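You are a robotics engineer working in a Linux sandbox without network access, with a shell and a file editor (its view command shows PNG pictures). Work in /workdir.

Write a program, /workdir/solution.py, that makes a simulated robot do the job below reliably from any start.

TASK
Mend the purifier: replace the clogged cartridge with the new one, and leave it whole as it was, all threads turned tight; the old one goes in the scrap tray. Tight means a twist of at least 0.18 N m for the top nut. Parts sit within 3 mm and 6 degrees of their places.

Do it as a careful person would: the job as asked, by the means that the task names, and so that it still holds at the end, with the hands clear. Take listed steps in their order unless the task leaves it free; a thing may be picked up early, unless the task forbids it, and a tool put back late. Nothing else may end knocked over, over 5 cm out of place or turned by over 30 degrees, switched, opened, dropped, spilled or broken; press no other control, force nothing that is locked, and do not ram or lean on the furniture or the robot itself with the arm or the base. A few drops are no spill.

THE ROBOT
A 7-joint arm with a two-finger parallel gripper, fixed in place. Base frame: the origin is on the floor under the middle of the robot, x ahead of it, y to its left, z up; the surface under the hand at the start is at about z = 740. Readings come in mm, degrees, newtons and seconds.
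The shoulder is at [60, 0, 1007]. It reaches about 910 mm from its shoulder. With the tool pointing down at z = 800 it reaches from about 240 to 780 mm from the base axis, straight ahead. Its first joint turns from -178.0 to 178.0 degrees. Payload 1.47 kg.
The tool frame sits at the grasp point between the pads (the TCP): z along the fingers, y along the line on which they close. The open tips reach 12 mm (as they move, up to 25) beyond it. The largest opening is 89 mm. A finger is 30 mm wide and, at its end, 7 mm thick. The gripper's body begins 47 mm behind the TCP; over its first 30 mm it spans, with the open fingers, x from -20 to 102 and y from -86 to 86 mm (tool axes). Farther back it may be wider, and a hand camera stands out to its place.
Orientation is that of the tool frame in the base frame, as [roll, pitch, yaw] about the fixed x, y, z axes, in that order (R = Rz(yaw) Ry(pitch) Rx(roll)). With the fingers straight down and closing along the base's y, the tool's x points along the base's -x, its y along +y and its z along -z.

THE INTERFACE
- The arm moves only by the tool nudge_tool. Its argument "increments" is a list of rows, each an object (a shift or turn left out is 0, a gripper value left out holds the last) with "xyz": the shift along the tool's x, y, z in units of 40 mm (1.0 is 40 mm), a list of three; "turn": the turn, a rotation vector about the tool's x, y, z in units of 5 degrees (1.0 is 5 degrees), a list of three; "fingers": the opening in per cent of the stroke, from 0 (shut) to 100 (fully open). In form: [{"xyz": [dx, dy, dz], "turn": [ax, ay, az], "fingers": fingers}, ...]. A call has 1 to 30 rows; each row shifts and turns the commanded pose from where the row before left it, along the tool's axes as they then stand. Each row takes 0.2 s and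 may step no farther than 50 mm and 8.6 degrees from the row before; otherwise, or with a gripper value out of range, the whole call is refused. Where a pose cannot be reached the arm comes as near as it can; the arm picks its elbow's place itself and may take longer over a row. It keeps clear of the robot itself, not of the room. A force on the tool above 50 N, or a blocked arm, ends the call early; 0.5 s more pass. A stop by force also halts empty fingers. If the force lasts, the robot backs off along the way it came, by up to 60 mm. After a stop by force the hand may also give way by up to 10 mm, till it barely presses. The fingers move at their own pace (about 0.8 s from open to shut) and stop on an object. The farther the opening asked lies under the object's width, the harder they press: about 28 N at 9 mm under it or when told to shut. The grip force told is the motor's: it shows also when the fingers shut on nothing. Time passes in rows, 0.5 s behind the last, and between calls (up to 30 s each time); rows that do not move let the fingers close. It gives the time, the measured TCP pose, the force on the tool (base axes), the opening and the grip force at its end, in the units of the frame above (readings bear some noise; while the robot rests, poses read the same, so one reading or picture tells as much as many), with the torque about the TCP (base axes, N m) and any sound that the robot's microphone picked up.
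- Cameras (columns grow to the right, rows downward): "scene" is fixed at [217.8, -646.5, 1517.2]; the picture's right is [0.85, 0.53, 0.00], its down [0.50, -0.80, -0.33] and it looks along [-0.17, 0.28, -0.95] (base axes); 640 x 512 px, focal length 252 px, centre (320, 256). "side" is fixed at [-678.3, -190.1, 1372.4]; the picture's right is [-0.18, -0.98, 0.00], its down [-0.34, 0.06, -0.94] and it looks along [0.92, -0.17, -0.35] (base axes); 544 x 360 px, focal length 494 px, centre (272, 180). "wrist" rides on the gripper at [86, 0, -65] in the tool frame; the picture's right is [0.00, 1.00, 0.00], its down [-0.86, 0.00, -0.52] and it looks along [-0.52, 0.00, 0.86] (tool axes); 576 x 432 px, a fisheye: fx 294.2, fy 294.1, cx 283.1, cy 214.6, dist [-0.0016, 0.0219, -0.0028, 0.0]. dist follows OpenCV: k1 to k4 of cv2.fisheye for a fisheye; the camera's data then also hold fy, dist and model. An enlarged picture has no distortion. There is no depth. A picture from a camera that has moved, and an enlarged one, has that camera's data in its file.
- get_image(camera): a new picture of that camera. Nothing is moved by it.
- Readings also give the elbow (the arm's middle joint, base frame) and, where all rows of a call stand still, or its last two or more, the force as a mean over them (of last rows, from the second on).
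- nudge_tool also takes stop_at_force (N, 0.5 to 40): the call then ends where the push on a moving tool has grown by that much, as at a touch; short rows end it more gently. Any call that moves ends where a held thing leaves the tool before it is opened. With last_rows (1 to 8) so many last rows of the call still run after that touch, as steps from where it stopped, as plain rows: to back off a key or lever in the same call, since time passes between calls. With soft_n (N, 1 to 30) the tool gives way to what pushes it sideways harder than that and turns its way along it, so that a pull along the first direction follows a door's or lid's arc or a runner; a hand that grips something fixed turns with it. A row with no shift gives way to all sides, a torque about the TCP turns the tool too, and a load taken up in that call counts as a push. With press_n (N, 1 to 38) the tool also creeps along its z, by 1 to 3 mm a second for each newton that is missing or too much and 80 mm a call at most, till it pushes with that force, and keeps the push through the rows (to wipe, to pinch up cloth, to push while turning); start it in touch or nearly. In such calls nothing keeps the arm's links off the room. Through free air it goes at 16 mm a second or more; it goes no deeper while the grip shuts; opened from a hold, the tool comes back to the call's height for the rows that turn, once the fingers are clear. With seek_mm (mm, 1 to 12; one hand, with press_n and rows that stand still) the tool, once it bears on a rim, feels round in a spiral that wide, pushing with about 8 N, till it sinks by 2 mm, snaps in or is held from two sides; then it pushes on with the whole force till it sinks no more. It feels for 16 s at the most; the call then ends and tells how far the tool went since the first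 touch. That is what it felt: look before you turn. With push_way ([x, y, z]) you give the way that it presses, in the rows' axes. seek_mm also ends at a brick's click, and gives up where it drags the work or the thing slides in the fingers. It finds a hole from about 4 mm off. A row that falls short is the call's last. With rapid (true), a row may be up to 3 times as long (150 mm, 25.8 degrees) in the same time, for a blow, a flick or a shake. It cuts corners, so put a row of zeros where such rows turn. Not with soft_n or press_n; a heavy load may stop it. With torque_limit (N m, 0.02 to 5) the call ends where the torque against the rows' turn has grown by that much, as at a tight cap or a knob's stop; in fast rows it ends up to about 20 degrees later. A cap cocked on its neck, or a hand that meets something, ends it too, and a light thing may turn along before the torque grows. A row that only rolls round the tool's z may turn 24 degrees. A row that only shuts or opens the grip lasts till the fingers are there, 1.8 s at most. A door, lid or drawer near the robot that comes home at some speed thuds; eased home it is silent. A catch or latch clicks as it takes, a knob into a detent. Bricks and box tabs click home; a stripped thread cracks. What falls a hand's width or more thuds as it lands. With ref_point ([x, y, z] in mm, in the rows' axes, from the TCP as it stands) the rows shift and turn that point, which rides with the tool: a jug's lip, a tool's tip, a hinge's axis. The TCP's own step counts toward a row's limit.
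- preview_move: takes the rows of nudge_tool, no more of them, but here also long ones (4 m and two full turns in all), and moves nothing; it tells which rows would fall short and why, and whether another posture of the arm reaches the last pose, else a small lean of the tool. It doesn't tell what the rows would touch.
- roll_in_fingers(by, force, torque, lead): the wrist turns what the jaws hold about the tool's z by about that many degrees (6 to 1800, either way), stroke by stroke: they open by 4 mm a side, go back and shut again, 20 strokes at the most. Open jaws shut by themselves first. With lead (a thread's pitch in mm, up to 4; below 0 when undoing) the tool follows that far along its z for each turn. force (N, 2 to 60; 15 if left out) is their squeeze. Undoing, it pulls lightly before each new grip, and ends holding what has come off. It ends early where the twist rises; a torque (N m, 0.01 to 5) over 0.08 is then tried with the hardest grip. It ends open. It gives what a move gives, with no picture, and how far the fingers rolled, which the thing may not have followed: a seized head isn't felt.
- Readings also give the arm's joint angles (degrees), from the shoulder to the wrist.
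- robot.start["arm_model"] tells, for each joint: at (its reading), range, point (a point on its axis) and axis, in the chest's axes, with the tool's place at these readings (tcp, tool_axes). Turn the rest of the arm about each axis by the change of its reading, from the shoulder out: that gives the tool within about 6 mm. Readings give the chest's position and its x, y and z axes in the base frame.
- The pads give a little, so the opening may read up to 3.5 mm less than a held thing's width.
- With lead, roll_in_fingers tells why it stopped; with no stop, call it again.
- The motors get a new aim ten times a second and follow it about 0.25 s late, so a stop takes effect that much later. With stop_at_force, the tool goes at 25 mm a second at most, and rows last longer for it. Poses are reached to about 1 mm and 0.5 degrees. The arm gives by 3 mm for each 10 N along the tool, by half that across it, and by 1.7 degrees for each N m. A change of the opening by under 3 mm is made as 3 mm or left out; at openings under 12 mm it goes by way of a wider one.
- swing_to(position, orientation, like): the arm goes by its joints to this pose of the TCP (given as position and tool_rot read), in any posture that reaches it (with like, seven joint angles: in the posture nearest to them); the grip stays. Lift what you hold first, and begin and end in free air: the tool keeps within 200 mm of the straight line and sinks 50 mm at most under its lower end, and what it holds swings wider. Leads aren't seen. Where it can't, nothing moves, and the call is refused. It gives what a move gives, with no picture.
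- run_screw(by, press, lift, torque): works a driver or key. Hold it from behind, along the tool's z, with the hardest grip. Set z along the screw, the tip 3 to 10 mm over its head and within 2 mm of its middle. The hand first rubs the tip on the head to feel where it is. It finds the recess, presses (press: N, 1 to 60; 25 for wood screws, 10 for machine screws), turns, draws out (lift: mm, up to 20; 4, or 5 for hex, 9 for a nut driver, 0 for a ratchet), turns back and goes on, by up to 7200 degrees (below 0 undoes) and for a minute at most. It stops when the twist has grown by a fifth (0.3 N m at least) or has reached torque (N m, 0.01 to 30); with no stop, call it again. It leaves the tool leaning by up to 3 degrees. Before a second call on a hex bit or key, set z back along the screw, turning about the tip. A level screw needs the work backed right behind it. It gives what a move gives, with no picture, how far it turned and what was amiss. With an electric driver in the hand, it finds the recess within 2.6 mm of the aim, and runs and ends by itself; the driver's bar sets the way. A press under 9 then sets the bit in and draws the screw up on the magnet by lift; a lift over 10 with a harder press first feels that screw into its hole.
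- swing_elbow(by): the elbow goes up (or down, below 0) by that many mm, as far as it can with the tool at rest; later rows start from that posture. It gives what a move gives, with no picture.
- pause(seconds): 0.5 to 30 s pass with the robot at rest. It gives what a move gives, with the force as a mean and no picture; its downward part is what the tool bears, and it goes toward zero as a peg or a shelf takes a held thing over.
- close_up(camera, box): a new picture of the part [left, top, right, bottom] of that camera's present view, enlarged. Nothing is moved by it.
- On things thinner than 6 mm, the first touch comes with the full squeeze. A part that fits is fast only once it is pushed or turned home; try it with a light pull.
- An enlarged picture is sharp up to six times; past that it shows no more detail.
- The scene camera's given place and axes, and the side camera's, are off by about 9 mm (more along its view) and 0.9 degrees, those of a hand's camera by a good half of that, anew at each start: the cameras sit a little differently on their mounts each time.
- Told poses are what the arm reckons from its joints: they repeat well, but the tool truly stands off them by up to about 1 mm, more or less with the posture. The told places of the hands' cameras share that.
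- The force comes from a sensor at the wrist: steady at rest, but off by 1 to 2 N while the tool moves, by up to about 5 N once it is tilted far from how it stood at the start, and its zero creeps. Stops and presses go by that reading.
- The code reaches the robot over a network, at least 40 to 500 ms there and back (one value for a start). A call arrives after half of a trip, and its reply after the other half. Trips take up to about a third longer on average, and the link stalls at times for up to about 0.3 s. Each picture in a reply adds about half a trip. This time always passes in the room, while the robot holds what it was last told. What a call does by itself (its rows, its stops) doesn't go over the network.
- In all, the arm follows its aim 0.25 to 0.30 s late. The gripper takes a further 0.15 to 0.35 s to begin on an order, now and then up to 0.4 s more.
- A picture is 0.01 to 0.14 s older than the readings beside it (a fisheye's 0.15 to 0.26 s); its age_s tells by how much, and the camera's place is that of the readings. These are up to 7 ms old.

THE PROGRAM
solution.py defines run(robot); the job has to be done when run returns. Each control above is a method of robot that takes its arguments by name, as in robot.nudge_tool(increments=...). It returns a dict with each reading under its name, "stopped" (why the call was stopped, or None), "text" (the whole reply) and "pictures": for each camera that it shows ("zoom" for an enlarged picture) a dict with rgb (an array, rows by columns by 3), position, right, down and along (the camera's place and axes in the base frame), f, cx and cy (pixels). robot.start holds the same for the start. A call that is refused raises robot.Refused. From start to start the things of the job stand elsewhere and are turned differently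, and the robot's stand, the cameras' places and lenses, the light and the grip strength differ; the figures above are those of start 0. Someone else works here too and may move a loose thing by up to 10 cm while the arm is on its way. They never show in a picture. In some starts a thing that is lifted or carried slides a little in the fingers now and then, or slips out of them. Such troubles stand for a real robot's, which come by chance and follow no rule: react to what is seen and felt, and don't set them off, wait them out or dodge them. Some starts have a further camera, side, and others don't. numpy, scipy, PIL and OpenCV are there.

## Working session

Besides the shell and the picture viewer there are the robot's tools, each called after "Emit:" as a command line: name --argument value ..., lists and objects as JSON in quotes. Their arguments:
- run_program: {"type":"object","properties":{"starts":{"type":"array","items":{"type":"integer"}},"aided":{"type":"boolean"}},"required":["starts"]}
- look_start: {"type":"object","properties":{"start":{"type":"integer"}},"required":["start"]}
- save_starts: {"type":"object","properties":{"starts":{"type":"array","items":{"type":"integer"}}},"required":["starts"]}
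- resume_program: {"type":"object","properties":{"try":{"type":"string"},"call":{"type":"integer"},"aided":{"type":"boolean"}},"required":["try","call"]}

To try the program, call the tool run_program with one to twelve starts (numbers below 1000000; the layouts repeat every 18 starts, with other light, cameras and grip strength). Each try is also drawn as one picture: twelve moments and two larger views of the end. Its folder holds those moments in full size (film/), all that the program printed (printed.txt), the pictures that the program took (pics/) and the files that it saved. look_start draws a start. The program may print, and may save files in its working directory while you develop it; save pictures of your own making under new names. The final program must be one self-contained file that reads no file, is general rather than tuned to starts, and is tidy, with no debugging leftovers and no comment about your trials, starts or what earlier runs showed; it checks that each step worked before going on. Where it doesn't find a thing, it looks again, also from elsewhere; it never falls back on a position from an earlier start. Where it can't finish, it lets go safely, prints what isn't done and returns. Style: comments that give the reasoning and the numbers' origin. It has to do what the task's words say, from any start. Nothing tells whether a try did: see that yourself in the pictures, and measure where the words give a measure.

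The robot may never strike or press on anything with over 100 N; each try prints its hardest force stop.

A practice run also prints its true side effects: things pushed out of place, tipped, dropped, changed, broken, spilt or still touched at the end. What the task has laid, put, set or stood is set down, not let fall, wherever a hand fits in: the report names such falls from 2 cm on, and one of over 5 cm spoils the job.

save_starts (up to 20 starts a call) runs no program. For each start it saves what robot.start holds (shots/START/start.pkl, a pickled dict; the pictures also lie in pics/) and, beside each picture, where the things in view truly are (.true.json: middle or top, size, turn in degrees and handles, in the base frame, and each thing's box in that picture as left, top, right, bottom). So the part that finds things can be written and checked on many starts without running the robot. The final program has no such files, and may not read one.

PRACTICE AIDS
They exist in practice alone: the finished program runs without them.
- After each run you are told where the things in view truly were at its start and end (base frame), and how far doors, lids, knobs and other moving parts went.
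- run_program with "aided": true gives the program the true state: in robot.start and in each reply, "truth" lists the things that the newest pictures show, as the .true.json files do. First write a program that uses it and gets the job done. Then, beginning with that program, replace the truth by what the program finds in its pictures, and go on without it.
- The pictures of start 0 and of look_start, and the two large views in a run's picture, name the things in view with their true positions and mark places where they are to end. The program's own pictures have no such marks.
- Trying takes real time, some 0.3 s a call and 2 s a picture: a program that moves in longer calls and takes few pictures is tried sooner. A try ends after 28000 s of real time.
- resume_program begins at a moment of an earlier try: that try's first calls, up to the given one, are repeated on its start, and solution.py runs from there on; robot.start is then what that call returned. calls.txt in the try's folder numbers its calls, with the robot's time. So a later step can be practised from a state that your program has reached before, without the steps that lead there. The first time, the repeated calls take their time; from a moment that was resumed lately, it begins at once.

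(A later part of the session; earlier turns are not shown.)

```bash
cd /workdir; cat dev/vis.py; cat dev/cal.py; cat dev/geo.py; cat dev/ms.py dev/m.py; cat summ.py
```

```text
import math
import numpy as np
import cv2
from scipy.optimize import least_squares
from scipy.spatial.transform import Rotation as Rot
UP = np.array([0.0, 0.0, 1.0])

def unit(v):
    return v / np.linalg.norm(v, axis=-1, keepdims=True)

def turned(vector):
    return cv2.Rodrigues(np.asarray(vector, float))[0]

class View:
    def __init__(self, picture, mount=np.zeros(6), hand=None):
        self.picture, self.hand = picture, hand
        self.rgb = picture['rgb'].astype(np.float32)
        self.height, self.width = self.rgb.shape[:2]
        self.focal = np.array([picture['f'], picture.get('fy', picture['f'])])
        self.centre = np.array([picture['cx'], picture['cy']]) - 0.5
        self.dist = picture['dist'] if picture.get('model') == 'fisheye' else None
        self.blurs = {}
        self.remount(mount)

    def remount(self, mount):
        told = np.array([self.picture[k] for k in ('right', 'down', 'along')], float).T
        self.eye = self.picture['position'] + told @ mount[:3]
        self.axes = told @ turned(np.radians(mount[3:]))

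    def project(self, points):
        c = (points - self.eye) @ self.axes
        if self.dist is None:
            return c[..., :2] / np.maximum(c[..., 2:], 1e-3) * self.focal + self.centre
        off = np.maximum(np.linalg.norm(c[..., :2], axis=-1, keepdims=True), 1e-9)
        angle = np.arctan2(off, c[..., 2:])
        bent = angle * (1 + sum(k * angle ** (2 * i + 2) for i, k in enumerate(self.dist)))
        return c[..., :2] / off * bent * self.focal + self.centre

    def inside(self, uv, margin=2):
        return ((uv > margin) & (uv < [self.width - 1 - margin, self.height - 1 - margin])).all(-1)

    def colours(self, uv, blur=0.7):
        if blur not in self.blurs:
            self.blurs[blur] = cv2.GaussianBlur(self.rgb, (0, 0), blur)
        flat = uv.reshape(-1, uv.shape[-2], 2).astype(np.float32)
        out = cv2.remap(self.blurs[blur], flat, None, cv2.INTER_LINEAR, borderMode=cv2.BORDER_REPLICATE)
        return out.reshape(uv.shape[:-1] + (3,))

    def behind_fingers(self, points):
        if self.hand is None:
            return np.zeros(points.shape[:-1], bool)
        tcp, axes, opening = self.hand
        eye = (self.eye - tcp) @ axes
        way = (points - tcp) @ axes - eye
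        way = np.where(np.abs(way) < 1e-9, 1e-9, way)
        hidden = np.zeros(points.shape[:-1], bool)
        for side in (-1, 1):
            a = (np.array([-17, side * (opening / 2 - 1.5), -90]) - eye) / way
            b = (np.array([17, side * (opening / 2 + 24), tip_reach(opening) + 2]) - eye) / way
            hidden |= np.minimum(a, b).max(-1) < np.minimum(np.maximum(a, b).min(-1), 1.0)
        return hidden

def tip_reach(opening):
    return math.sqrt(55 ** 2 - (opening / 2 - 9) ** 2) - 30

def outline(shape, foot, axes, view, n=48):
    """Points on visible edges, in the part's frame, with tangents."""
    eye = (view.eye - foot) @ axes
    a = (np.arange(n) + 0.5) * 2 * np.pi / n
    ring = np.c_[np.cos(a), np.sin(a), 0 * a]
    pts, tans, ids = [], [], []
    for i, (r, z) in enumerate(shape['rims']):
        pts.append(ring * r + z * UP); tans.append(np.cross(UP, ring)); ids.append(np.full(n, i))
    far = math.hypot(eye[0], eye[1])
    for i, (r, z0, z1) in enumerate(shape.get('walls', [])):
        if far > 1.05 * r:
            for side in (-1, 1):
                b = math.atan2(eye[1], eye[0]) + side * math.acos(r / far)
                z = np.linspace(z0, z1, max(4, int((z1 - z0) / 3)))[1:-1]
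                pts.append(np.c_[0 * z + r * math.cos(b), 0 * z + r * math.sin(b), z]); tans.append(np.tile(UP, (len(z), 1)))
                ids.append(np.full(len(z), 100 + i))
    pts, tans, ids = np.vstack(pts), np.vstack(tans), np.concatenate(ids)
    way = eye - pts
    free = np.ones(len(pts), bool)
    for r, z0, z1 in shape['solids']:
        qa = (way[:, :2] ** 2).sum(1) + 1e-9
        qb = (way[:, :2] * pts[:, :2]).sum(1)
        disc = qb ** 2 - qa * ((pts[:, :2] ** 2).sum(1) - (r - 0.1) ** 2)
        root = np.sqrt(np.maximum(disc, 0))
        za, zb = (z0 + 0.1 - pts[:, 2]) / way[:, 2], (z1 - 0.1 - pts[:, 2]) / way[:, 2]
        enter = np.maximum(np.maximum((-qb - root) / qa, np.minimum(za, zb)), 0)
        free &= ~((disc > 0) & (enter < np.minimum((-qb + root) / qa, np.maximum(za, zb))))
    world = foot + pts @ axes.T
    uv = view.project(world)
    free &= view.inside(uv) & ~view.behind_fingers(world)
    along = unit(view.project(world + 0.1 * tans @ axes.T) - uv + 1e-12)
    return pts[free], uv[free], np.c_[along[:, 1], -along[:, 0]][free], ids[free]

def nearest_edges(view, uv, normal, reach):
    steps = np.arange(-reach - 1, reach + 1.1, 0.5)
    along = normal @ np.array([[0, 1], [-1, 0]])
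    line = uv[:, None] + steps[:, None] * normal[:, None]
    profile = sum(view.colours(line + k * along[:, None]) for k in (-2, 0, 2)) / 3
    slope = np.linalg.norm(profile[:, 2:] - profile[:, :-2], axis=-1)
    steps = steps[1:-1]
    peak = (slope[:, 1:-1] >= slope[:, :-2]) & (slope[:, 1:-1] > slope[:, 2:])
    merit = np.sqrt(slope[:, 1:-1]) * peak * np.exp(-0.5 * (steps[1:-1] / (0.8 * reach)) ** 2)
    k = merit.argmax(1) + 1
    i = np.arange(len(uv))
    a, b, c = slope[i, k - 1], slope[i, k], slope[i, k + 1]
    shift = steps[k] + 0.25 * np.clip((a - c) / np.minimum(a - 2 * b + c, -1e-6), -1, 1)
    weight = np.clip((b - 2) / 8, 0, 1) * (merit.max(1) > 0)
    return uv + shift[:, None] * normal, weight

def slide(view, shape, foot, axes, shifts, blur):
    pts, uv, normal, _ = outline(shape, foot, axes, view, 32)
    moved = view.project((foot + pts @ axes.T)[None] + shifts[:, None])
    slope = np.linalg.norm(view.colours(moved + blur * normal, blur) - view.colours(moved - blur * normal, blur), axis=-1)
    score = (np.sqrt(np.minimum(slope, 60)) * view.inside(moved)).mean(1)
    return foot + shifts[score.argmax()]

def grid(*spans):
    return np.stack(np.meshgrid(*[np.linspace(-s, s, n) for s, n in spans]), -1).reshape(-1, len(spans))

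def draw(view, shape, foot, axes=np.eye(3), scale=1):
    im = view.rgb.astype(np.uint8).copy()
    im = cv2.resize(im, None, fx=scale, fy=scale, interpolation=cv2.INTER_CUBIC)
    pts, uv, normal, ids = outline(shape, foot, axes, view, 64)
    for p in uv: cv2.circle(im, tuple(np.round(((p + .5) * scale - .5) * 16).astype(int)), 14, (255, 0, 255), -1, cv2.LINE_AA, 4)
    return im
import sys,pickle; sys.path.insert(0,'dev')
from vis import *
np.set_printoptions(precision=2,suppress=True,linewidth=200)
def TOP(g=(36,142,36,136,20,160,17.6,179.2,164)):
    return dict(rims=[(g[0],g[1]),(g[2],g[3]),(g[4],g[5]),(g[6],g[7]),(g[6],g[8])],walls=[(g[4],g[1],g[5]),(g[6],g[8],g[7])],solids=[(36,32,g[1]),(g[4],g[1],g[5]),(g[6],g[8],g[7])])
I=np.eye(3)
def calibrate(views,shape,foot,mount,reaches=(8,5,3,2)):
    for reach in reaches:
        obs=[]
        for v in views:
            v.remount(mount); pts,uv,n,ids=outline(shape,foot,I,v); e,w=nearest_edges(v,uv,n,reach); obs.append((v,pts,n,e,w,ids))
        def res(x):
            out=[]
            for v,pts,n,e,w,ids in obs:
                v.remount(x[3:]); out.append(((v.project(x[:3]+pts)-e)*n).sum(1)*w)
            return np.r_[np.concatenate(out),x[3:6]/5,x[6:]/.5]
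        x=least_squares(res,np.r_[foot,mount],loss='soft_l1',f_scale=reach/4,x_scale=[1]*6+[.3]*3).x
        foot,mount=x[:3],x[3:]
    res(x)
    return foot,mount,obs
if __name__=='__main__':
  for run in sys.argv[1:]:
    S=pickle.load(open(f'runs/{run}/shots.pkl','rb'))
    V=[View(s['pic'],hand=(s['p'],s['R'],s['w'])) for s in S if s['tag'] in ('look','c1','c2','c3','c4','c5')]
    c=[t for t in S[0]['truth'] if t['name']=='top nut'][0]['centre']; foot=np.array([c[0],c[1],740.])
    shape=TOP(); F=[]
    for v in V:
        f=slide(v,shape,foot,I,grid((10,11),(10,11),(9,7)),3 if v.dist is None else 1); f=slide(v,shape,f,I,grid((2,7),(2,7),(3,7)),1); F.append(f); print(f-foot)
    def res(x):
        out=[]
        for v,f in zip(V,F):
            v.remount(np.zeros(6)); a=(f+160*UP-v.eye)@v.axes; v.remount(x[3:]); out.append((x[:3]+160*UP-v.eye)@v.axes-a)
        return np.r_[np.concatenate(out),x[3:6]/10,x[6:]/.5]
    x=least_squares(res,np.r_[foot,np.zeros(6)],loss='soft_l1').x; print(x)
    foot,mount,obs=calibrate(V,shape,x[:3],x[3:]); print(foot,mount)
    for v,pts,n,e,w,ids in obs:
        r=((v.project(foot+pts)-e)*n).sum(1); print({int(i):(round(float(np.median(r[ids==i])),1),round(float(np.std(r[ids==i])),1)) for i in np.unique(ids)})
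    ims=[cv2.resize(draw(v,shape,foot),(576,576)) for v in V]
    cv2.imwrite('/tmp/a.png',np.vstack([np.hstack(ims[:3]),np.hstack(ims[3:])])[...,::-1])
import sys,pickle; sys.path.insert(0,'dev')
from vis import *
np.set_printoptions(precision=2,suppress=True,linewidth=200)
I=np.eye(3)
mount=np.array([-2.55,-1.37,2.83,0.12,0.14,-0.31])
S=pickle.load(open('runs/007_start0/shots.pkl','rb'))
def V(tag): 
    s=[s for s in S if s['tag']==tag][0]; return View(s['pic'],mount,hand=(s['p'],s['R'],s['w']))
def ringfit(tag,c,r,z,solids=[]):
    v=V(tag); x=np.array([c[0],c[1],r],float)
    sh=dict(rims=[(r,0)],solids=[(a,b-z,d-z) for a,b,d in solids])
    f=slide(v,sh,np.r_[x[:2],z],I,grid((1.5,13),(1.5,13),(0,1)),1.5); x[:2]=f[:2]
    for reach in (5,3,2):
        sh['rims']=[(x[2],0)]
        pts,uv,n,ids=outline(sh,np.r_[x[:2],z],I,v,96); e,w=nearest_edges(v,uv,n,reach); u=unit(pts)
        fn=lambda y:((v.project(np.r_[y[:2],z]+u*y[2])-e)*n).sum(1)*w
        x=least_squares(fn,x,loss='cauchy',f_scale=.7).x
    print(f'{tag:28s} z={z} ',x,'n',len(pts),'w',w.mean().round(2),'res',np.median(np.abs(fn(x))).round(2))
c=(465.4,-464.6)
ringfit('filter housing above',c,36,882); ringfit('filter housing above',c,20,900)
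p=(534,-161)
ringfit('filter housing parked',p,36,850); ringfit('filter housing parked',p,20,868); ringfit('filter housing parked',p,4.8,868)
ringfit('pressure plate above',c,24,860); ringfit('pressure plate above',c,13,876);ringfit('pressure plate above',c,3,911); ringfit('pressure plate above',c,4,910)
p=(375.3,-388.3)
ringfit('pressure plate parked',p,24,744); ringfit('pressure plate parked',p,13,760); ringfit('pressure plate parked',p,4.6,760)
ringfit('clogged cartridge above',c,25,856); ringfit('clogged cartridge above',c,13,856); ringfit('clogged cartridge above',c,3,911)
p=(208,-639)
ringfit('new cartridge above',p,25,816);ringfit('new cartridge above',p,13,816);ringfit('new cartridge above',p,11,814)
for t in ('bare','bare2'):
  for z in (776,780): ringfit(t,c,32,z)
  ringfit(t,c,3,911)
ims=[]
for t,b in [('bare2',(200,80,380,400)),('pressure plate held',(200,130,380,450)),('clogged cartridge above',(210,260,390,576)),('filter housing held',(200,130,380,450))]:
    im=V(t).rgb[b[1]:b[3],b[0]:b[2]]; im=255*(im/im.max())**.6; ims.append(cv2.resize(im,(450,800),interpolation=cv2.INTER_CUBIC))
cv2.imwrite('/tmp/a.png',np.clip(np.hstack(ims),0,255)[...,::-1])
import sys,pickle
import numpy as np, cv2
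from PIL import Image, ImageDraw
# usage: ms.py run cols size tag...
S=pickle.load(open(f'runs/{sys.argv[1]}/shots.pkl','rb')); cols=int(sys.argv[2]); sz=int(sys.argv[3])
sel=[s for t in sys.argv[4:] for i,s in enumerate(S) if s['tag']==t or t==str(i)]
M=Image.new('RGB',(sz*cols,sz*((len(sel)+cols-1)//cols)))
for j,s in enumerate(sel):
    im=Image.fromarray(s['pic']['rgb']); im.thumbnail((sz,sz)); ImageDraw.Draw(im).text((3,3),s['tag'],fill=(255,255,0)); M.paste(im,(j%cols*sz,j//cols*sz))
M.save('/tmp/a.png')
import sys
from PIL import Image
out=sys.argv[1]; cols=int(sys.argv[2]); fs=sys.argv[3:]
ims=[Image.open(f).convert('RGB') for f in fs]
w=max(i.width for i in ims); h=max(i.height for i in ims)
M=Image.new('RGB',(w*cols,h*((len(ims)+cols-1)//cols)))
for j,i in enumerate(ims): M.paste(i,(j%cols*w,j//cols*h))
M.save(out)
import pickle,json,glob,sys
import numpy as np
for i in range(18):
    s=pickle.load(open(f'shots/{i}/start.pkl','rb'))
    th={}
    for f in glob.glob(f'shots/{i}/pics/*.true.json'):
        for t in json.load(open(f))['things']: th[t['name']]=t
    print(i,s['position'],s['tool_rot'],s['joint angles'],s['chest position'],list(s['pictures']), s['pictures']['scene']['position'])
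    for n,t in th.items(): print('     ',n,t.get('centre',t.get('top')),t['size'],t['yaw'],t.get('foot_top_z'))
```

```bash
cd /workdir; cat dev/e6.py; cat dev/e7.py; cat dev/e8.py; python3 summ.py
```

```text
def run(robot):
    a = Arm(robot); K = Kin(dict(arm_model=pickle.load(open('/workdir/shots/0/start.pkl','rb'))['arm_model'], **{'chest position':[0,0,1007]})) if 0 else None
    a.shot('s')
    c = np.array([465.3, -464.7, 0]); az = az_of(c); f = fw(az); T = 30
    Z = [160, 170, 410, 420]; Y = [160, 110, 410, 360]
    SH = np.array([60., 0, 0])
    def take(p, z, w, name, up, az):
        a.go(at(p, z + 45), hand(az, T), w=w + 16); a.shot(name + ' above', Y)
        a.go(at(p, z), step=12, stop_at_force=6)
        a.grip(0); a.shot(name + ' gripped', Z)
        a.go(at(p, z + up), step=20); a.shot(name + ' held', Z); a.shot(name + ' heldw'); a.tr(name)
    def put(p, z, zc, w, name, az):
        a.do(a.rows(at(p, zc), hand(az, T)) + a.rows(at(p, z + 10)))
        a.go(at(p, z - 5), step=3, stop_at_force=3, tag='set'); a.shot(name + ' down', Z)
        a.do([{'fingers': pct(w + 16)}] + a.rows(at(p, z + 45))); a.shot(name + ' parked', Y); a.tr(name)
    a.go(at(c, 990), hand(az, T))
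    take(c, 912, 40, 'filter housing', 148, az)
    ph = SH + 500 * fw(az + 30); put(ph, 880, 1060, 40, 'filter housing', az + 30)
    a.do(a.rows(at(ph, 980)) + a.rows(at(c, 980), hand(az, T))); a.shot('open', Y)
    take(c, 891, 24, 'pressure plate', 65, az)
    pp = SH + 500 * fw(az - 2); put(pp, 775, 956, 24, 'pressure plate', az - 2)
    a.do(a.rows(at(pp, 960)) + a.rows(at(c, 960), hand(az, T))); a.shot('open2', Y)
    take(c, 862, 50, 'clogged cartridge', 140, az)
    t = np.array([670., -260, 0]); put(t, 826, 1002, 50, 'clogged cartridge', az_of(t))
    a.do(a.rows(at(t, 1000)) + a.rows(at(c, 960), hand(az, T))); a.shot('bare', Y)
    a.go(at(c, 900)); a.shot('bare2', Z)
    a.go(at(c - 20 * f, 1170), hand(az, T)); a.shot('table')
    n = np.array([208., -639, 0])
    a.go(at(n, 1000), hand(az_of(n), T)); a.shot('newfar')
    take(n, 822, 50, 'new cartridge', 180, az_of(n))
    a.go(at(c, 1002), hand(az, T)); a.shot('new over', Z); a.tr('new cartridge')
def run(robot):
    a = Arm(robot); a.shot('s')
    mount=np.array([-2.55,-1.37,2.83,0.12,0.14,-0.31]); I=np.eye(3)
    c = np.array([465.7, -464.7, 0]); az = az_of(c); f = fw(az); T = 30
    Z = [160, 170, 410, 420]; Y = [160, 110, 410, 360]
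    SH = dict(c=dict(rims=[(24.9,76),(13.3,76),(11.3,74),(25,0)],solids=[]),
      p=dict(rims=[(24,4),(13,20),(4.65,20)],solids=[(13,4,20)]),
      h=dict(rims=[(36,110),(20,128),(4.9,128)],solids=[(20,110,128)]),
      n=dict(rims=[(17.6,19.2),(17.6,4)],walls=[(17.6,4,19.2)],solids=[(17.6,4,19.2)]))
    SH['c']['rims'].pop()
    def fit(tag,k,foot,box,free=3):
        r=a.shot(tag,box); v=View(r['pictures']['zoom'],mount,(a.p,a.R,a.last['width'])); sh=SH[k]
        f0=foot; foot=slide(v,sh,foot,I,grid((4,11),(4,11),(3,5)),2)
        for reach in (6,3,2):
            pts,uv,n,ids=outline(sh,foot,I,v,64); e,w=nearest_edges(v,uv,n,reach)
            foot=least_squares(lambda y:((v.project(y+pts)-e)*n).sum(1)*w,foot,loss='cauchy',f_scale=reach/3).x
        print('   fit',tag,np.round(foot,2),np.round(foot-f0,2)); return foot
    def settle(p,R):
        for i in range(3):
            if np.linalg.norm((a.p-p)[:2])<0.4 and i: break
            a.aim=(a.p,a.R); a.do(a.rows(p,R)+[{}],'settle')
    def take(k,p,z,w,up,az,T=30):
        a.go(at(p, 740+z + 45), hand(az, T), w=w + 16); foot=fit(k+' above',k,at(p,740),Y)
        a.aim=(a.p,a.R); a.go(at(foot, 740+z), hand(az,T), step=12, stop_at_force=6); a.grip(0)
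        a.go(at(foot, up+z))
    def insert(k,z,seat,w,name):
        R=hand(az,T)
        a.go(at(c-90*f, 918+z), R); a.shot(k+' rod',[200,60,370,230])
        foot=fit(k+' held',k,a.p-z*UP,Z); off=a.p-foot
        settle(at(c,917)+off,R)
        a.go(at(c,seat-3)+off,step=10,stop_at_force=6,tag='insert'); print('   foot z',(a.p-off)[2])
        a.shot(k+' in',Z); a.tr(name)
        a.do([{'fingers': pct(w + 16)}] + a.rows(at(c, 965))); a.shot(k+' done',Y); a.tr(name)
    insert('c',82,780,50,'new cartridge')
    p=np.array([375.5,-387.3,0]); a.go(at(p,965)); take('p',p,35,26,918,az_of(p)); insert('p',35,856,26,'pressure plate')
    p=np.array([534.5,-161,0]); a.go(at(p,965),hand(az_of(p),T)); take('h',p,140,40,918,az_of(p)); insert('h',140,772,40,'filter housing')
    p=np.array([471,-287,0]); a.go(at(p,965),hand(az_of(p))); take('n',p,26.5,36,918,az_of(p),0)
    a.go(at(c-40*f, 945), hand(az)); a.shot('n rod',[200,60,370,230]); foot=fit('n held','n',a.p-26.5*UP,Z); off=a.p-foot
    a.do(a.rows(at(c,915)+off)+a.roll(-150)); settle(at(c,915)+off[2]*UP,a.aim[1])
    a.go(at(c,900)+off[2]*UP,step=2,stop_at_force=4,tag='land'); print('   foot z',(a.p-off)[2]); a.shot('landed',Z); a.tr('top nut')
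    for i in range(6):
        a.do(a.rows(a.aim[0] - 1.0*UP) + a.roll(300) + a.rows(a.aim[0] - 1.04*UP), 'turn', torque_limit=0.15)
        a.shot('screw', Z); a.tr('top nut')
        if a.last['stopped']: return
        a.do([{'fingers': pct(46)}] + a.rows(a.aim[0] + 1.0*UP) + a.roll(-300)+[{'fingers':0}], 'back')
def run(robot):
    a = Arm(robot); m0=a.last['moment'][2]
    a.do(a.roll(270)+a.rows(a.aim[0]-1*UP),'t',torque_limit=0.15)
    a.do([{'fingers': pct(46)}] + a.roll(-200), 'back')
    def y(): a.shot('x',[160,170,410,420]); a.tr('top nut')
    for T in (0.1,0.18,0.25,0.32,0.4,0.5,0.65,0.8):
        r=a.take(robot.roll_in_fingers(by=180, lead=1.25, torque=T), f'roll {T}'); y()
        if 'crack' in r['text']: break
0 [64.1, -458.3, 1168.5] [-180.0, 0.0, 180.0] [-89.3, -0.4, -0.1, 84.0, 0.0, 96.4, 90.6] [0.1, 0.0, 1006.9] ['scene', 'wrist', 'side'] [ 217.8 -646.5 1517.2]
      new cartridge [208.0, -639.0, 778.0] [50.0, 50.0, 76.0] 14.0 [740.0, 816.0]
      pressure plate [465.0, -465.0, 866.0] [48.0, 48.0, 20.0] -135.0 [856.0, 876.0]
      filter housing [465.0, -465.0, 836.0] [72.0, 72.0, 128.0] -135.0 [772.0, 900.0]
      top nut [465.0, -465.0, 910.0] [36.0, 36.0, 20.0] -135.0 [900.0, 920.0]
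      clogged cartridge [465.0, -465.0, 818.0] [50.0, 50.0, 76.0] -135.0 [780.0, 856.0]
      scrap tray [670.0, -260.0, 744.0] [124.0, 104.0] -135.0 None
1 [423.5, -172.5, 1182.2] [-180.0, 0.0, 180.0] [-46.6, -11.1, 17.9, 92.4, 3.4, 98.2, 151.5] [-0.0, -0.2, 1006.9] ['scene', 'wrist', 'side'] [ 403.4 -643.9 1518.5]
      new cartridge [231.0, -473.0, 778.0] [50.0, 50.0, 76.0] 99.0 [740.0, 816.0]
      pressure plate [394.0, -607.0, 866.0] [48.0, 48.0, 20.0] -135.0 [856.0, 876.0]
      filter housing [394.0, -607.0, 836.0] [72.0, 72.0, 128.0] -135.0 [772.0, 900.0]
      top nut [394.0, -607.0, 910.0] [36.0, 36.0, 20.0] -135.0 [900.0, 920.0]
      clogged cartridge [394.0, -607.0, 818.0] [50.0, 50.0, 76.0] -135.0 [780.0, 856.0]
      scrap tray [600.0, -402.0, 744.0] [124.0, 104.0] -135.0 None
2 [379.6, -96.7, 1097.6] [-180.0, 0.0, -179.9] [-80.0, -42.5, 41.0, 119.9, 26.4, 94.2, 134.7] [0.0, -0.0, 1007.0] ['scene', 'wrist', 'side'] [  58.   495.7 1360.3]
      new cartridge [673.0, -275.0, 778.0] [50.0, 50.0, 76.0] -101.0 [740.0, 816.0]
      pressure plate [658.0, -50.0, 866.0] [48.0, 48.0, 20.0] -90.0 [856.0, 876.0]
      filter housing [658.0, -50.0, 836.0] [72.0, 72.0, 128.0] -90.0 [772.0, 900.0]
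      top nut [658.0, -50.0, 910.0] [36.0, 36.0, 20.0] -90.0 [900.0, 920.0]
      clogged cartridge [658.0, -50.0, 818.0] [50.0, 50.0, 76.0] -90.0 [780.0, 856.0]
      scrap tray [658.0, 240.0, 744.0] [124.0, 104.0] -90.0 None
      purifier base [668.0, -100.0, 825.0] [211.0, 130.0, 171.0] -90.0 [740.0, 911.0]
3 [307.8, -345.7, 1198.5] [180.0, 0.0, -180.0] [-54.3, -4.8, -0.1, 83.7, 0.0, 101.0, 125.6] [0.0, 0.0, 1007.1] ['scene', 'wrist', 'side'] [  53.3  488.3 1365.3]
      new cartridge [507.0, -514.0, 778.0] [50.0, 50.0, 76.0] -133.0 [740.0, 816.0]
      pressure plate [607.0, -324.0, 866.0] [48.0, 48.0, 20.0] -135.0 [856.0, 876.0]
      filter housing [607.0, -324.0, 836.0] [72.0, 72.0, 128.0] -135.0 [772.0, 900.0]
      top nut [607.0, -324.0, 910.0] [36.0, 36.0, 20.0] -135.0 [900.0, 920.0]
      clogged cartridge [607.0, -324.0, 818.0] [50.0, 50.0, 76.0] -135.0 [780.0, 856.0]
      scrap tray [812.0, -119.0, 744.0] [124.0, 104.0] -135.0 None
4 [355.8, 296.6, 1188.5] [-180.0, 0.1, 180.0] [44.3, -6.9, 0.7, 87.8, 0.0, 99.1, -135.0] [-0.0, -0.1, 1007.0] ['scene', 'wrist', 'side'] [ 224.2 -489.7 1362.9]
      new cartridge [661.0, -229.0, 778.0] [50.0, 50.0, 76.0] -34.0 [740.0, 816.0]
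      pressure plate [658.0, 100.0, 866.0] [48.0, 48.0, 20.0] -90.0 [856.0, 876.0]
      filter housing [658.0, 100.0, 836.0] [72.0, 72.0, 128.0] -90.0 [772.0, 900.0]
      top nut [658.0, 100.0, 910.0] [36.0, 36.0, 20.0] -90.0 [900.0, 920.0]
      clogged cartridge [658.0, 100.0, 818.0] [50.0, 50.0, 76.0] -90.0 [780.0, 856.0]
      scrap tray [658.0, 390.0, 744.0] [124.0, 104.0] -90.0 None
5 [361.7, 77.3, 1172.9] [179.8, 0.0, 179.9] [74.6, -39.3, -34.5, 107.8, -21.7, 104.9, -139.2] [-0.0, 0.2, 1007.0] ['scene', 'wrist', 'side'] [ 223.9 -490.7 1521.5]
      new cartridge [713.0, -331.0, 778.0] [50.0, 50.0, 76.0] -122.0 [740.0, 816.0]
      pressure plate [658.0, 0.0, 866.0] [48.0, 48.0, 20.0] -90.0 [856.0, 876.0]
      filter housing [658.0, 0.0, 836.0] [72.0, 72.0, 128.0] -90.0 [772.0, 900.0]
      top nut [658.0, 0.0, 910.0] [36.0, 36.0, 20.0] -90.0 [900.0, 920.0]
      clogged cartridge [658.0, 0.0, 818.0] [50.0, 50.0, 76.0] -90.0 [780.0, 856.0]
      scrap tray [658.0, 290.0, 744.0] [124.0, 104.0] -90.0 None
6 [104.6, -469.7, 1107.2] [-179.9, 0.1, -180.0] [-79.5, -0.9, -5.0, 94.9, 0.0, 85.8, 95.4] [0.0, -0.1, 1006.9] ['scene', 'wrist', 'side'] [ 219.1 -642.8 1518.7]
      new cartridge [126.0, -536.0, 778.0] [50.0, 50.0, 76.0] -58.0 [740.0, 816.0]
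      pressure plate [395.0, -536.0, 866.0] [48.0, 48.0, 20.0] -135.0 [856.0, 876.0]
      filter housing [395.0, -536.0, 836.0] [72.0, 72.0, 128.0] -135.0 [772.0, 900.0]
      top nut [395.0, -536.0, 910.0] [36.0, 36.0, 20.0] -135.0 [900.0, 920.0]
      clogged cartridge [395.0, -536.0, 818.0] [50.0, 50.0, 76.0] -135.0 [780.0, 856.0]
      scrap tray [600.0, -331.0, 744.0] [124.0, 104.0] -135.0 None
      purifier base [366.0, -579.0, 825.0] [211.0, 130.0, 171.0] -135.0 [740.0, 911.0]
7 [391.1, 5.6, 1136.4] [180.0, 0.0, 180.0] [-77.8, -49.3, 43.4, 111.6, 32.8, 105.8, 143.8] [0.0, -0.0, 1007.1] ['scene', 'wrist', 'side'] [  61.2  498.1 1363.4]
      new cartridge [718.0, -246.0, 778.0] [50.0, 50.0, 76.0] 154.0 [740.0, 816.0]
      pressure plate [708.0, 50.0, 866.0] [48.0, 48.0, 20.0] -90.0 [856.0, 876.0]
      filter housing [708.0, 50.0, 836.0] [72.0, 72.0, 128.0] -90.0 [772.0, 900.0]
      top nut [708.0, 50.0, 910.0] [36.0, 36.0, 20.0] -90.0 [900.0, 920.0]
      clogged cartridge [708.0, 50.0, 818.0] [50.0, 50.0, 76.0] -90.0 [780.0, 856.0]
      scrap tray [708.0, 340.0, 744.0] [124.0, 104.0] -90.0 None
8 [391.2, 10.5, 1177.0] [180.0, 0.0, 179.9] [-78.5, -45.2, 42.5, 102.9, 30.9, 110.7, 146.4] [-0.1, 0.1, 1007.2] ['scene', 'wrist', 'side'] [ 227.1 -493.5 1360.8]
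      new cartridge [503.0, -534.0, 778.0] [50.0, 50.0, 76.0] 144.0 [740.0, 816.0]
      pressure plate [608.0, -250.0, 866.0] [48.0, 48.0, 20.0] -90.0 [856.0, 876.0]
      filter housing [608.0, -250.0, 836.0] [72.0, 72.0, 128.0] -90.0 [772.0, 900.0]
      top nut [608.0, -250.0, 910.0] [36.0, 36.0, 20.0] -90.0 [900.0, 920.0]
      clogged cartridge [608.0, -250.0, 818.0] [50.0, 50.0, 76.0] -90.0 [780.0, 856.0]
      scrap tray [608.0, 40.0, 744.0] [124.0, 104.0] -90.0 None
9 [391.9, -245.7, 1193.6] [180.0, 0.1, -180.0] [-36.3, -7.7, -0.2, 87.6, 0.0, 100.0, 143.6] [-0.1, -0.1, 1006.9] ['scene', 'wrist', 'side'] [  55.2  640.5 1522.3]
      new cartridge [239.0, -801.0, 778.0] [50.0, 50.0, 76.0] -85.0 [740.0, 816.0]
      pressure plate [395.0, -536.0, 866.0] [48.0, 48.0, 20.0] -135.0 [856.0, 876.0]
      filter housing [395.0, -536.0, 836.0] [72.0, 72.0, 128.0] -135.0 [772.0, 900.0]
      top nut [395.0, -536.0, 910.0] [36.0, 36.0, 20.0] -135.0 [900.0, 920.0]
      clogged cartridge [395.0, -536.0, 818.0] [50.0, 50.0, 76.0] -135.0 [780.0, 856.0]
      scrap tray [600.0, -331.0, 744.0] [124.0, 104.0] -135.0 None
10 [363.2, 391.5, 1122.8] [180.0, 0.0, 180.0] [49.8, 4.6, 2.6, 85.8, -0.2, 89.5, -127.5] [-0.1, -0.0, 1006.9] ['scene', 'wrist', 'side'] [ 403.3 -490.6 1361.2]
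      new cartridge [470.0, -223.0, 778.0] [50.0, 50.0, 76.0] -62.0 [740.0, 816.0]
      pressure plate [658.0, 100.0, 866.0] [48.0, 48.0, 20.0] -90.0 [856.0, 876.0]
      filter housing [658.0, 100.0, 836.0] [72.0, 72.0, 128.0] -90.0 [772.0, 900.0]
      top nut [658.0, 100.0, 910.0] [36.0, 36.0, 20.0] -90.0 [900.0, 920.0]
      clogged cartridge [658.0, 100.0, 818.0] [50.0, 50.0, 76.0] -90.0 [780.0, 856.0]
      scrap tray [658.0, 390.0, 744.0] [124.0, 104.0] -90.0 None
11 [382.0, -47.5, 1097.7] [-180.0, -0.1, -179.9] [-85.6, -53.5, 44.2, 119.6, 34.9, 102.0, 132.5] [-0.2, -0.1, 1007.1] ['scene', 'wrist', 'side'] [  57.1 -495.5 1359.5]
      new cartridge [239.0, -592.0, 778.0] [50.0, 50.0, 76.0] -168.0 [740.0, 816.0]
      pressure plate [430.0, -571.0, 866.0] [48.0, 48.0, 20.0] -135.0 [856.0, 876.0]
      filter housing [430.0, -571.0, 836.0] [72.0, 72.0, 128.0] -135.0 [772.0, 900.0]
      top nut [430.0, -571.0, 910.0] [36.0, 36.0, 20.0] -135.0 [900.0, 920.0]
      clogged cartridge [430.0, -571.0, 818.0] [50.0, 50.0, 76.0] -135.0 [780.0, 856.0]
      scrap tray [635.0, -366.0, 744.0] [124.0, 104.0] -135.0 None
12 [183.9, -354.9, 1095.9] [180.0, 0.0, -180.0] [-70.5, -19.6, -0.1, 115.5, -0.1, 84.1, 109.3] [-0.1, -0.2, 1007.0] ['scene', 'wrist', 'side'] [ 226.4 -646.3 1518.8]
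      new cartridge [245.0, -629.0, 778.0] [50.0, 50.0, 76.0] 10.0 [740.0, 816.0]
      pressure plate [430.0, -501.0, 866.0] [48.0, 48.0, 20.0] -135.0 [856.0, 876.0]
      filter housing [430.0, -501.0, 836.0] [72.0, 72.0, 128.0] -135.0 [772.0, 900.0]
      top nut [430.0, -501.0, 910.0] [36.0, 36.0, 20.0] -135.0 [900.0, 920.0]
      clogged cartridge [430.0, -501.0, 818.0] [50.0, 50.0, 76.0] -135.0 [780.0, 856.0]
      scrap tray [635.0, -296.0, 744.0] [124.0, 104.0] -135.0 None
      purifier base [401.0, -543.0, 825.0] [211.0, 130.0, 171.0] -135.0 [740.0, 911.0]
13 [-17.8, -362.3, 1185.0] [180.0, 0.1, 179.9] [-102.3, -16.3, 0.1, 97.5, 0.1, 98.8, 77.9] [-0.0, -0.0, 1007.1] ['scene', 'wrist', 'side'] [  51.5 -496.4 1517. ]
      new cartridge [204.0, -651.0, 778.0] [50.0, 50.0, 76.0] -138.0 [740.0, 816.0]
      pressure plate [465.0, -536.0, 866.0] [48.0, 48.0, 20.0] -135.0 [856.0, 876.0]
      filter housing [465.0, -536.0, 836.0] [72.0, 72.0, 128.0] -135.0 [772.0, 900.0]
      top nut [465.0, -536.0, 910.0] [36.0, 36.0, 20.0] -135.0 [900.0, 920.0]
      clogged cartridge [465.0, -536.0, 818.0] [50.0, 50.0, 76.0] -135.0 [780.0, 856.0]
      scrap tray [670.0, -331.0, 744.0] [124.0, 104.0] -135.0 None
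14 [212.1, -430.0, 1170.0] [-180.0, 0.0, -179.9] [-69.2, -0.7, -1.3, 84.2, 0.0, 96.6, 109.3] [-0.2, 0.1, 1006.9] ['scene', 'wrist', 'side'] [ 398.  -644.3 1518. ]
      new cartridge [134.0, -687.0, 778.0] [50.0, 50.0, 76.0] -55.0 [740.0, 816.0]
      filter housing [394.0, -536.0, 836.0] [72.0, 72.0, 128.0] -135.0 [772.0, 900.0]
      top nut [394.0, -536.0, 910.0] [36.0, 36.0, 20.0] -135.0 [900.0, 920.0]
      clogged cartridge [394.0, -536.0, 818.0] [50.0, 50.0, 76.0] -135.0 [780.0, 856.0]
      scrap tray [600.0, -331.0, 744.0] [124.0, 104.0] -135.0 None
15 [391.4, 11.1, 1122.5] [-179.9, 0.1, -180.0] [69.7, -43.7, -41.2, 115.2, -27.5, 99.2, -147.5] [0.0, -0.3, 1006.9] ['scene', 'wrist', 'side'] [  58.3  644.5 1361.1]
      new cartridge [773.0, 265.0, 778.0] [50.0, 50.0, 76.0] 136.0 [740.0, 816.0]
      pressure plate [607.0, 395.0, 866.0] [48.0, 48.0, 20.0] -45.0 [856.0, 876.0]
      filter housing [607.0, 395.0, 836.0] [72.0, 72.0, 128.0] -45.0 [772.0, 900.0]
      top nut [607.0, 395.0, 910.0] [36.0, 36.0, 20.0] -45.0 [900.0, 920.0]
      clogged cartridge [607.0, 395.0, 818.0] [50.0, 50.0, 76.0] -45.0 [780.0, 856.0]
      scrap tray [402.0, 600.0, 744.0] [124.0, 104.0] -45.0 None
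16 [365.1, 58.0, 1194.1] [-180.0, 0.0, 179.9] [74.5, -38.4, -35.3, 102.8, -22.3, 108.7, -141.8] [-0.1, 0.1, 1007.1] ['scene', 'wrist', 'side'] [ 226.3  494.9 1519.4]
      new cartridge [603.0, -47.0, 778.0] [50.0, 50.0, 76.0] -121.0 [740.0, 816.0]
      pressure plate [658.0, 200.0, 866.0] [48.0, 48.0, 20.0] -90.0 [856.0, 876.0]
      filter housing [658.0, 200.0, 836.0] [72.0, 72.0, 128.0] -90.0 [772.0, 900.0]
      top nut [658.0, 200.0, 910.0] [36.0, 36.0, 20.0] -90.0 [900.0, 920.0]
      clogged cartridge [658.0, 200.0, 818.0] [50.0, 50.0, 76.0] -90.0 [780.0, 856.0]
      scrap tray [658.0, 490.0, 744.0] [124.0, 104.0] -90.0 None
17 [400.3, 181.4, 1109.4] [-180.0, 0.0, 180.0] [69.2, -21.5, -32.6, 111.0, -11.4, 87.4, -141.0] [0.0, 0.1, 1006.9] ['scene', 'wrist', 'side'] [ 228.7 -643.8 1522.3]
      new cartridge [534.0, -209.0, 778.0] [50.0, 50.0, 76.0] 169.0 [740.0, 816.0]
      pressure plate [708.0, -150.0, 866.0] [48.0, 48.0, 20.0] -90.0 [856.0, 876.0]
      filter housing [708.0, -150.0, 836.0] [72.0, 72.0, 128.0] -90.0 [772.0, 900.0]
      top nut [708.0, -150.0, 910.0] [36.0, 36.0, 20.0] -90.0 [900.0, 920.0]
      clogged cartridge [708.0, -150.0, 818.0] [50.0, 50.0, 76.0] -90.0 [780.0, 856.0]
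      scrap tray [708.0, 140.0, 744.0] [124.0, 104.0] -90.0 None
```

```bash
cd /workdir; ls shots/0/pics; python3 - <<'E'
from PIL import Image
import glob
fs=[sorted(glob.glob(f'shots/{i}/pics/*scene.png'))[0] for i in range(18)]
M=Image.new('RGB',(6*320,3*256))
for j,f in enumerate(fs): M.paste(Image.open(f).convert('RGB').resize((320,256)),(j%6*320,j//6*256))
M.save('/tmp/a.png')
fs=[sorted(glob.glob(f'shots/{i}/pics/*wrist.png'))[0] for i in range(18)]
M=Image.new('RGB',(6*320,3*240))
for j,f in enumerate(fs): M.paste(Image.open(f).convert('RGB').resize((320,240)),(j%6*320,j//6*240))
M.save('/tmp/b.png')
import pickle
for r in ('006_start0','006_start1','007_start0','008_start0'):
    S=pickle.load(open(f'runs/{r}/shots.pkl','rb')); print(r,[(i,s['tag']) for i,s in enumerate(S)])
E
```

```text
000_scene.json
000_scene.png
000_scene.true.json
000_side.json
000_side.png
000_side.true.json
000_wrist.json
000_wrist.png
000_wrist.true.json
006_start0 [(0, 'look'), (1, 'c1'), (2, 'c2'), (3, 'c3'), (4, 'c4'), (5, 'c5'), (6, 'undo'), (7, 'undo'), (8, 'undo'), (9, 'undo'), (10, 'undo'), (11, 'undo'), (12, 'undo'), (13, 'undo'), (14, 'nut held'), (15, 'nut down'), (16, 'nut park'), (17, 'h1'), (18, 'h1w'), (19, 'h2')]
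006_start1 [(0, 'look'), (1, 'c1'), (2, 'c2'), (3, 'c3'), (4, 'c4'), (5, 'c5'), (6, 'undo'), (7, 'undo'), (8, 'undo'), (9, 'undo'), (10, 'undo'), (11, 'undo'), (12, 'undo'), (13, 'nut held'), (14, 'nut down'), (15, 'nut park'), (16, 'h1'), (17, 'h1w'), (18, 'h2')]
007_start0 [(0, 's'), (1, 'filter housing above'), (2, 'filter housing gripped'), (3, 'filter housing held'), (4, 'filter housing heldw'), (5, 'filter housing down'), (6, 'filter housing parked'), (7, 'open'), (8, 'pressure plate above'), (9, 'pressure plate gripped'), (10, 'pressure plate held'), (11, 'pressure plate heldw'), (12, 'pressure plate down'), (13, 'pressure plate parked'), (14, 'open2'), (15, 'clogged cartridge above'), (16, 'clogged cartridge gripped'), (17, 'clogged cartridge held'), (18, 'clogged cartridge heldw'), (19, 'clogged cartridge down'), (20, 'clogged cartridge parked'), (21, 'bare'), (22, 'bare2'), (23, 'table'), (24, 'newfar'), (25, 'new cartridge above'), (26, 'new cartridge gripped'), (27, 'new cartridge held'), (28, 'new cartridge heldw'), (29, 'new over')]
008_start0 [(0, 's'), (1, 'c rod'), (2, 'c held'), (3, 'c in'), (4, 'c done'), (5, 'p above'), (6, 'p rod'), (7, 'p held'), (8, 'p in'), (9, 'p done'), (10, 'h above'), (11, 'h rod'), (12, 'h held'), (13, 'h in'), (14, 'h done'), (15, 'n above'), (16, 'n rod'), (17, 'n held'), (18, 'landed'), (19, 'screw'), (20, 'screw'), (21, 'screw'), (22, 'screw'), (23, 'screw'), (24, 'screw')]
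```

View /tmp/a.png

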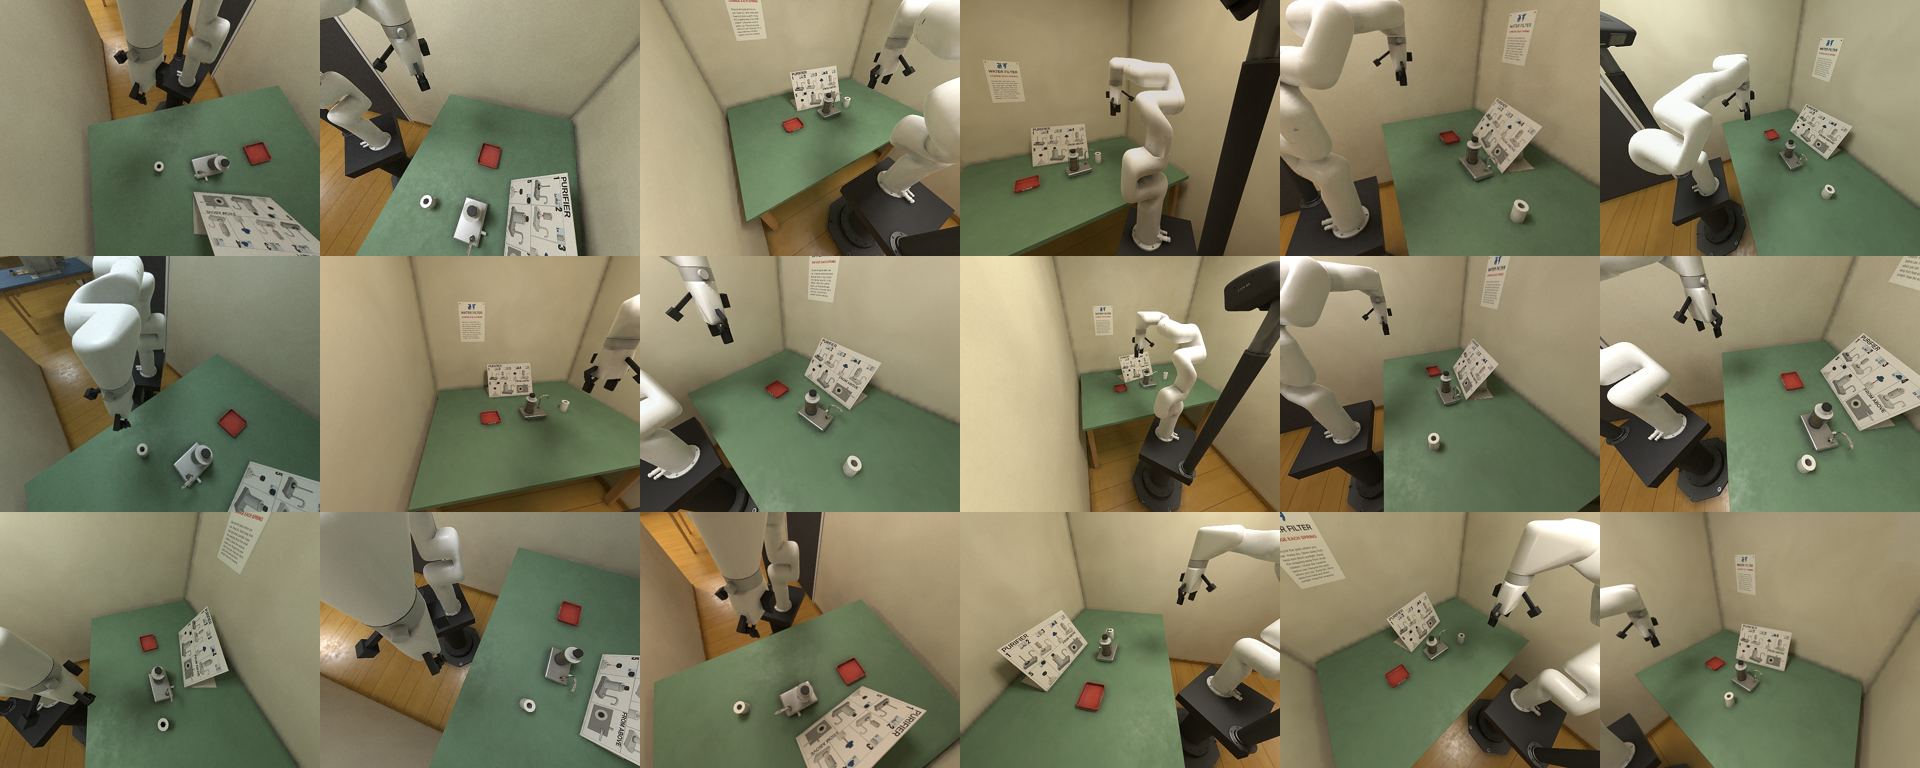

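View /tmp/b.png

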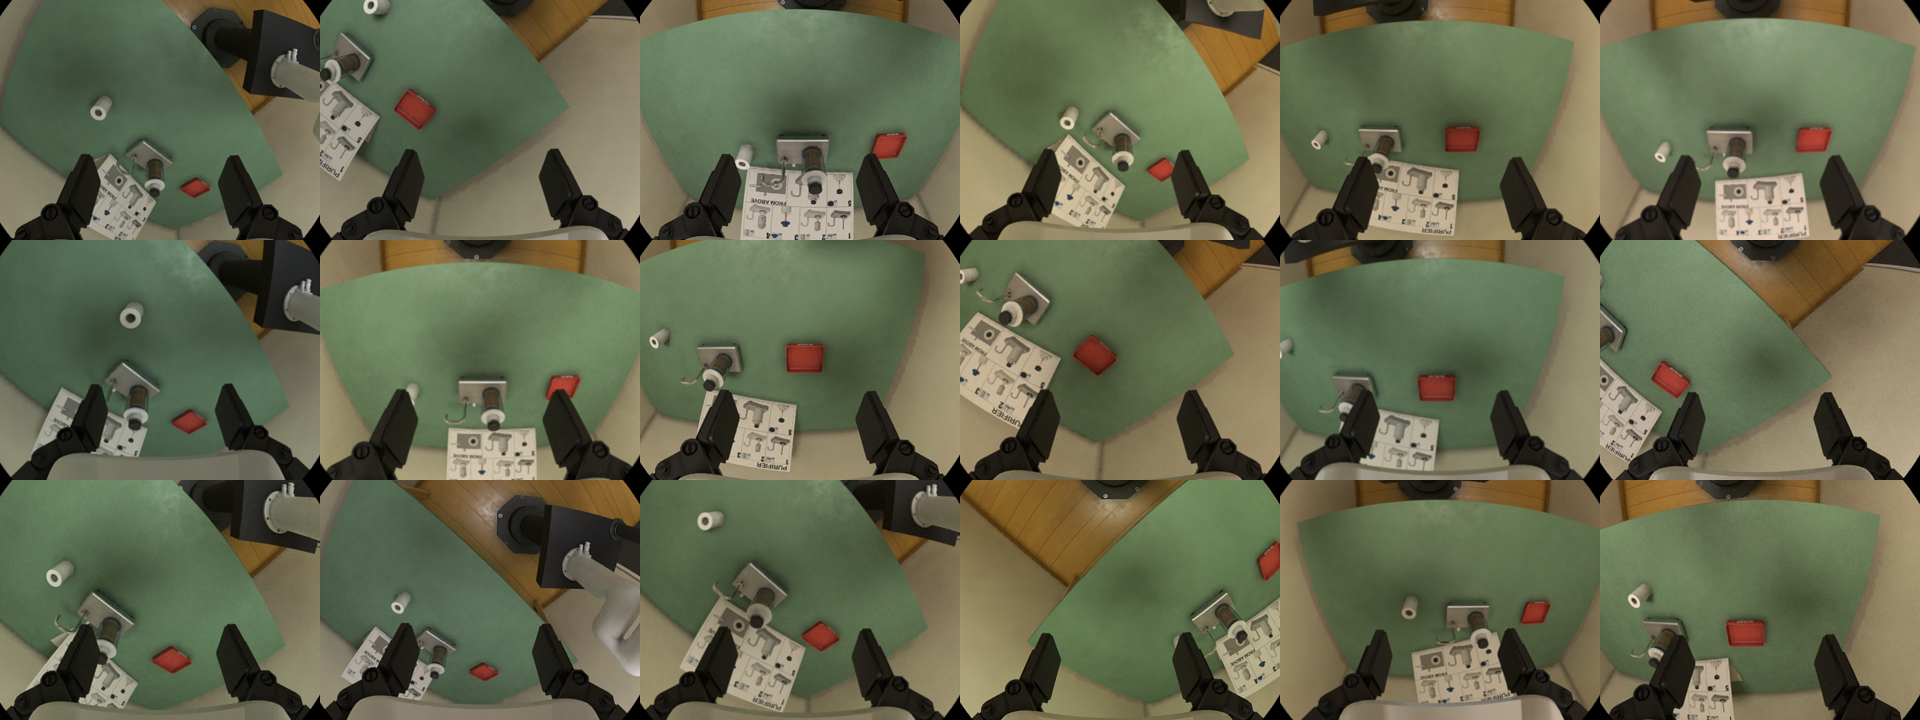

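```bash
cd /workdir; python3 dev/ms.py 007_start0 5 384 0 1 3 4 6 7 8 10 11 13 14 15 17 18 20 21 22 23 24 25 && cp /tmp/a.png /tmp/b.png; python3 dev/ms.py 008_start0 5 384 1 2 3 4 6 7 8 9 11 12 13 14 15 16 17 18 19 20 24
```

```text
(no output)
```

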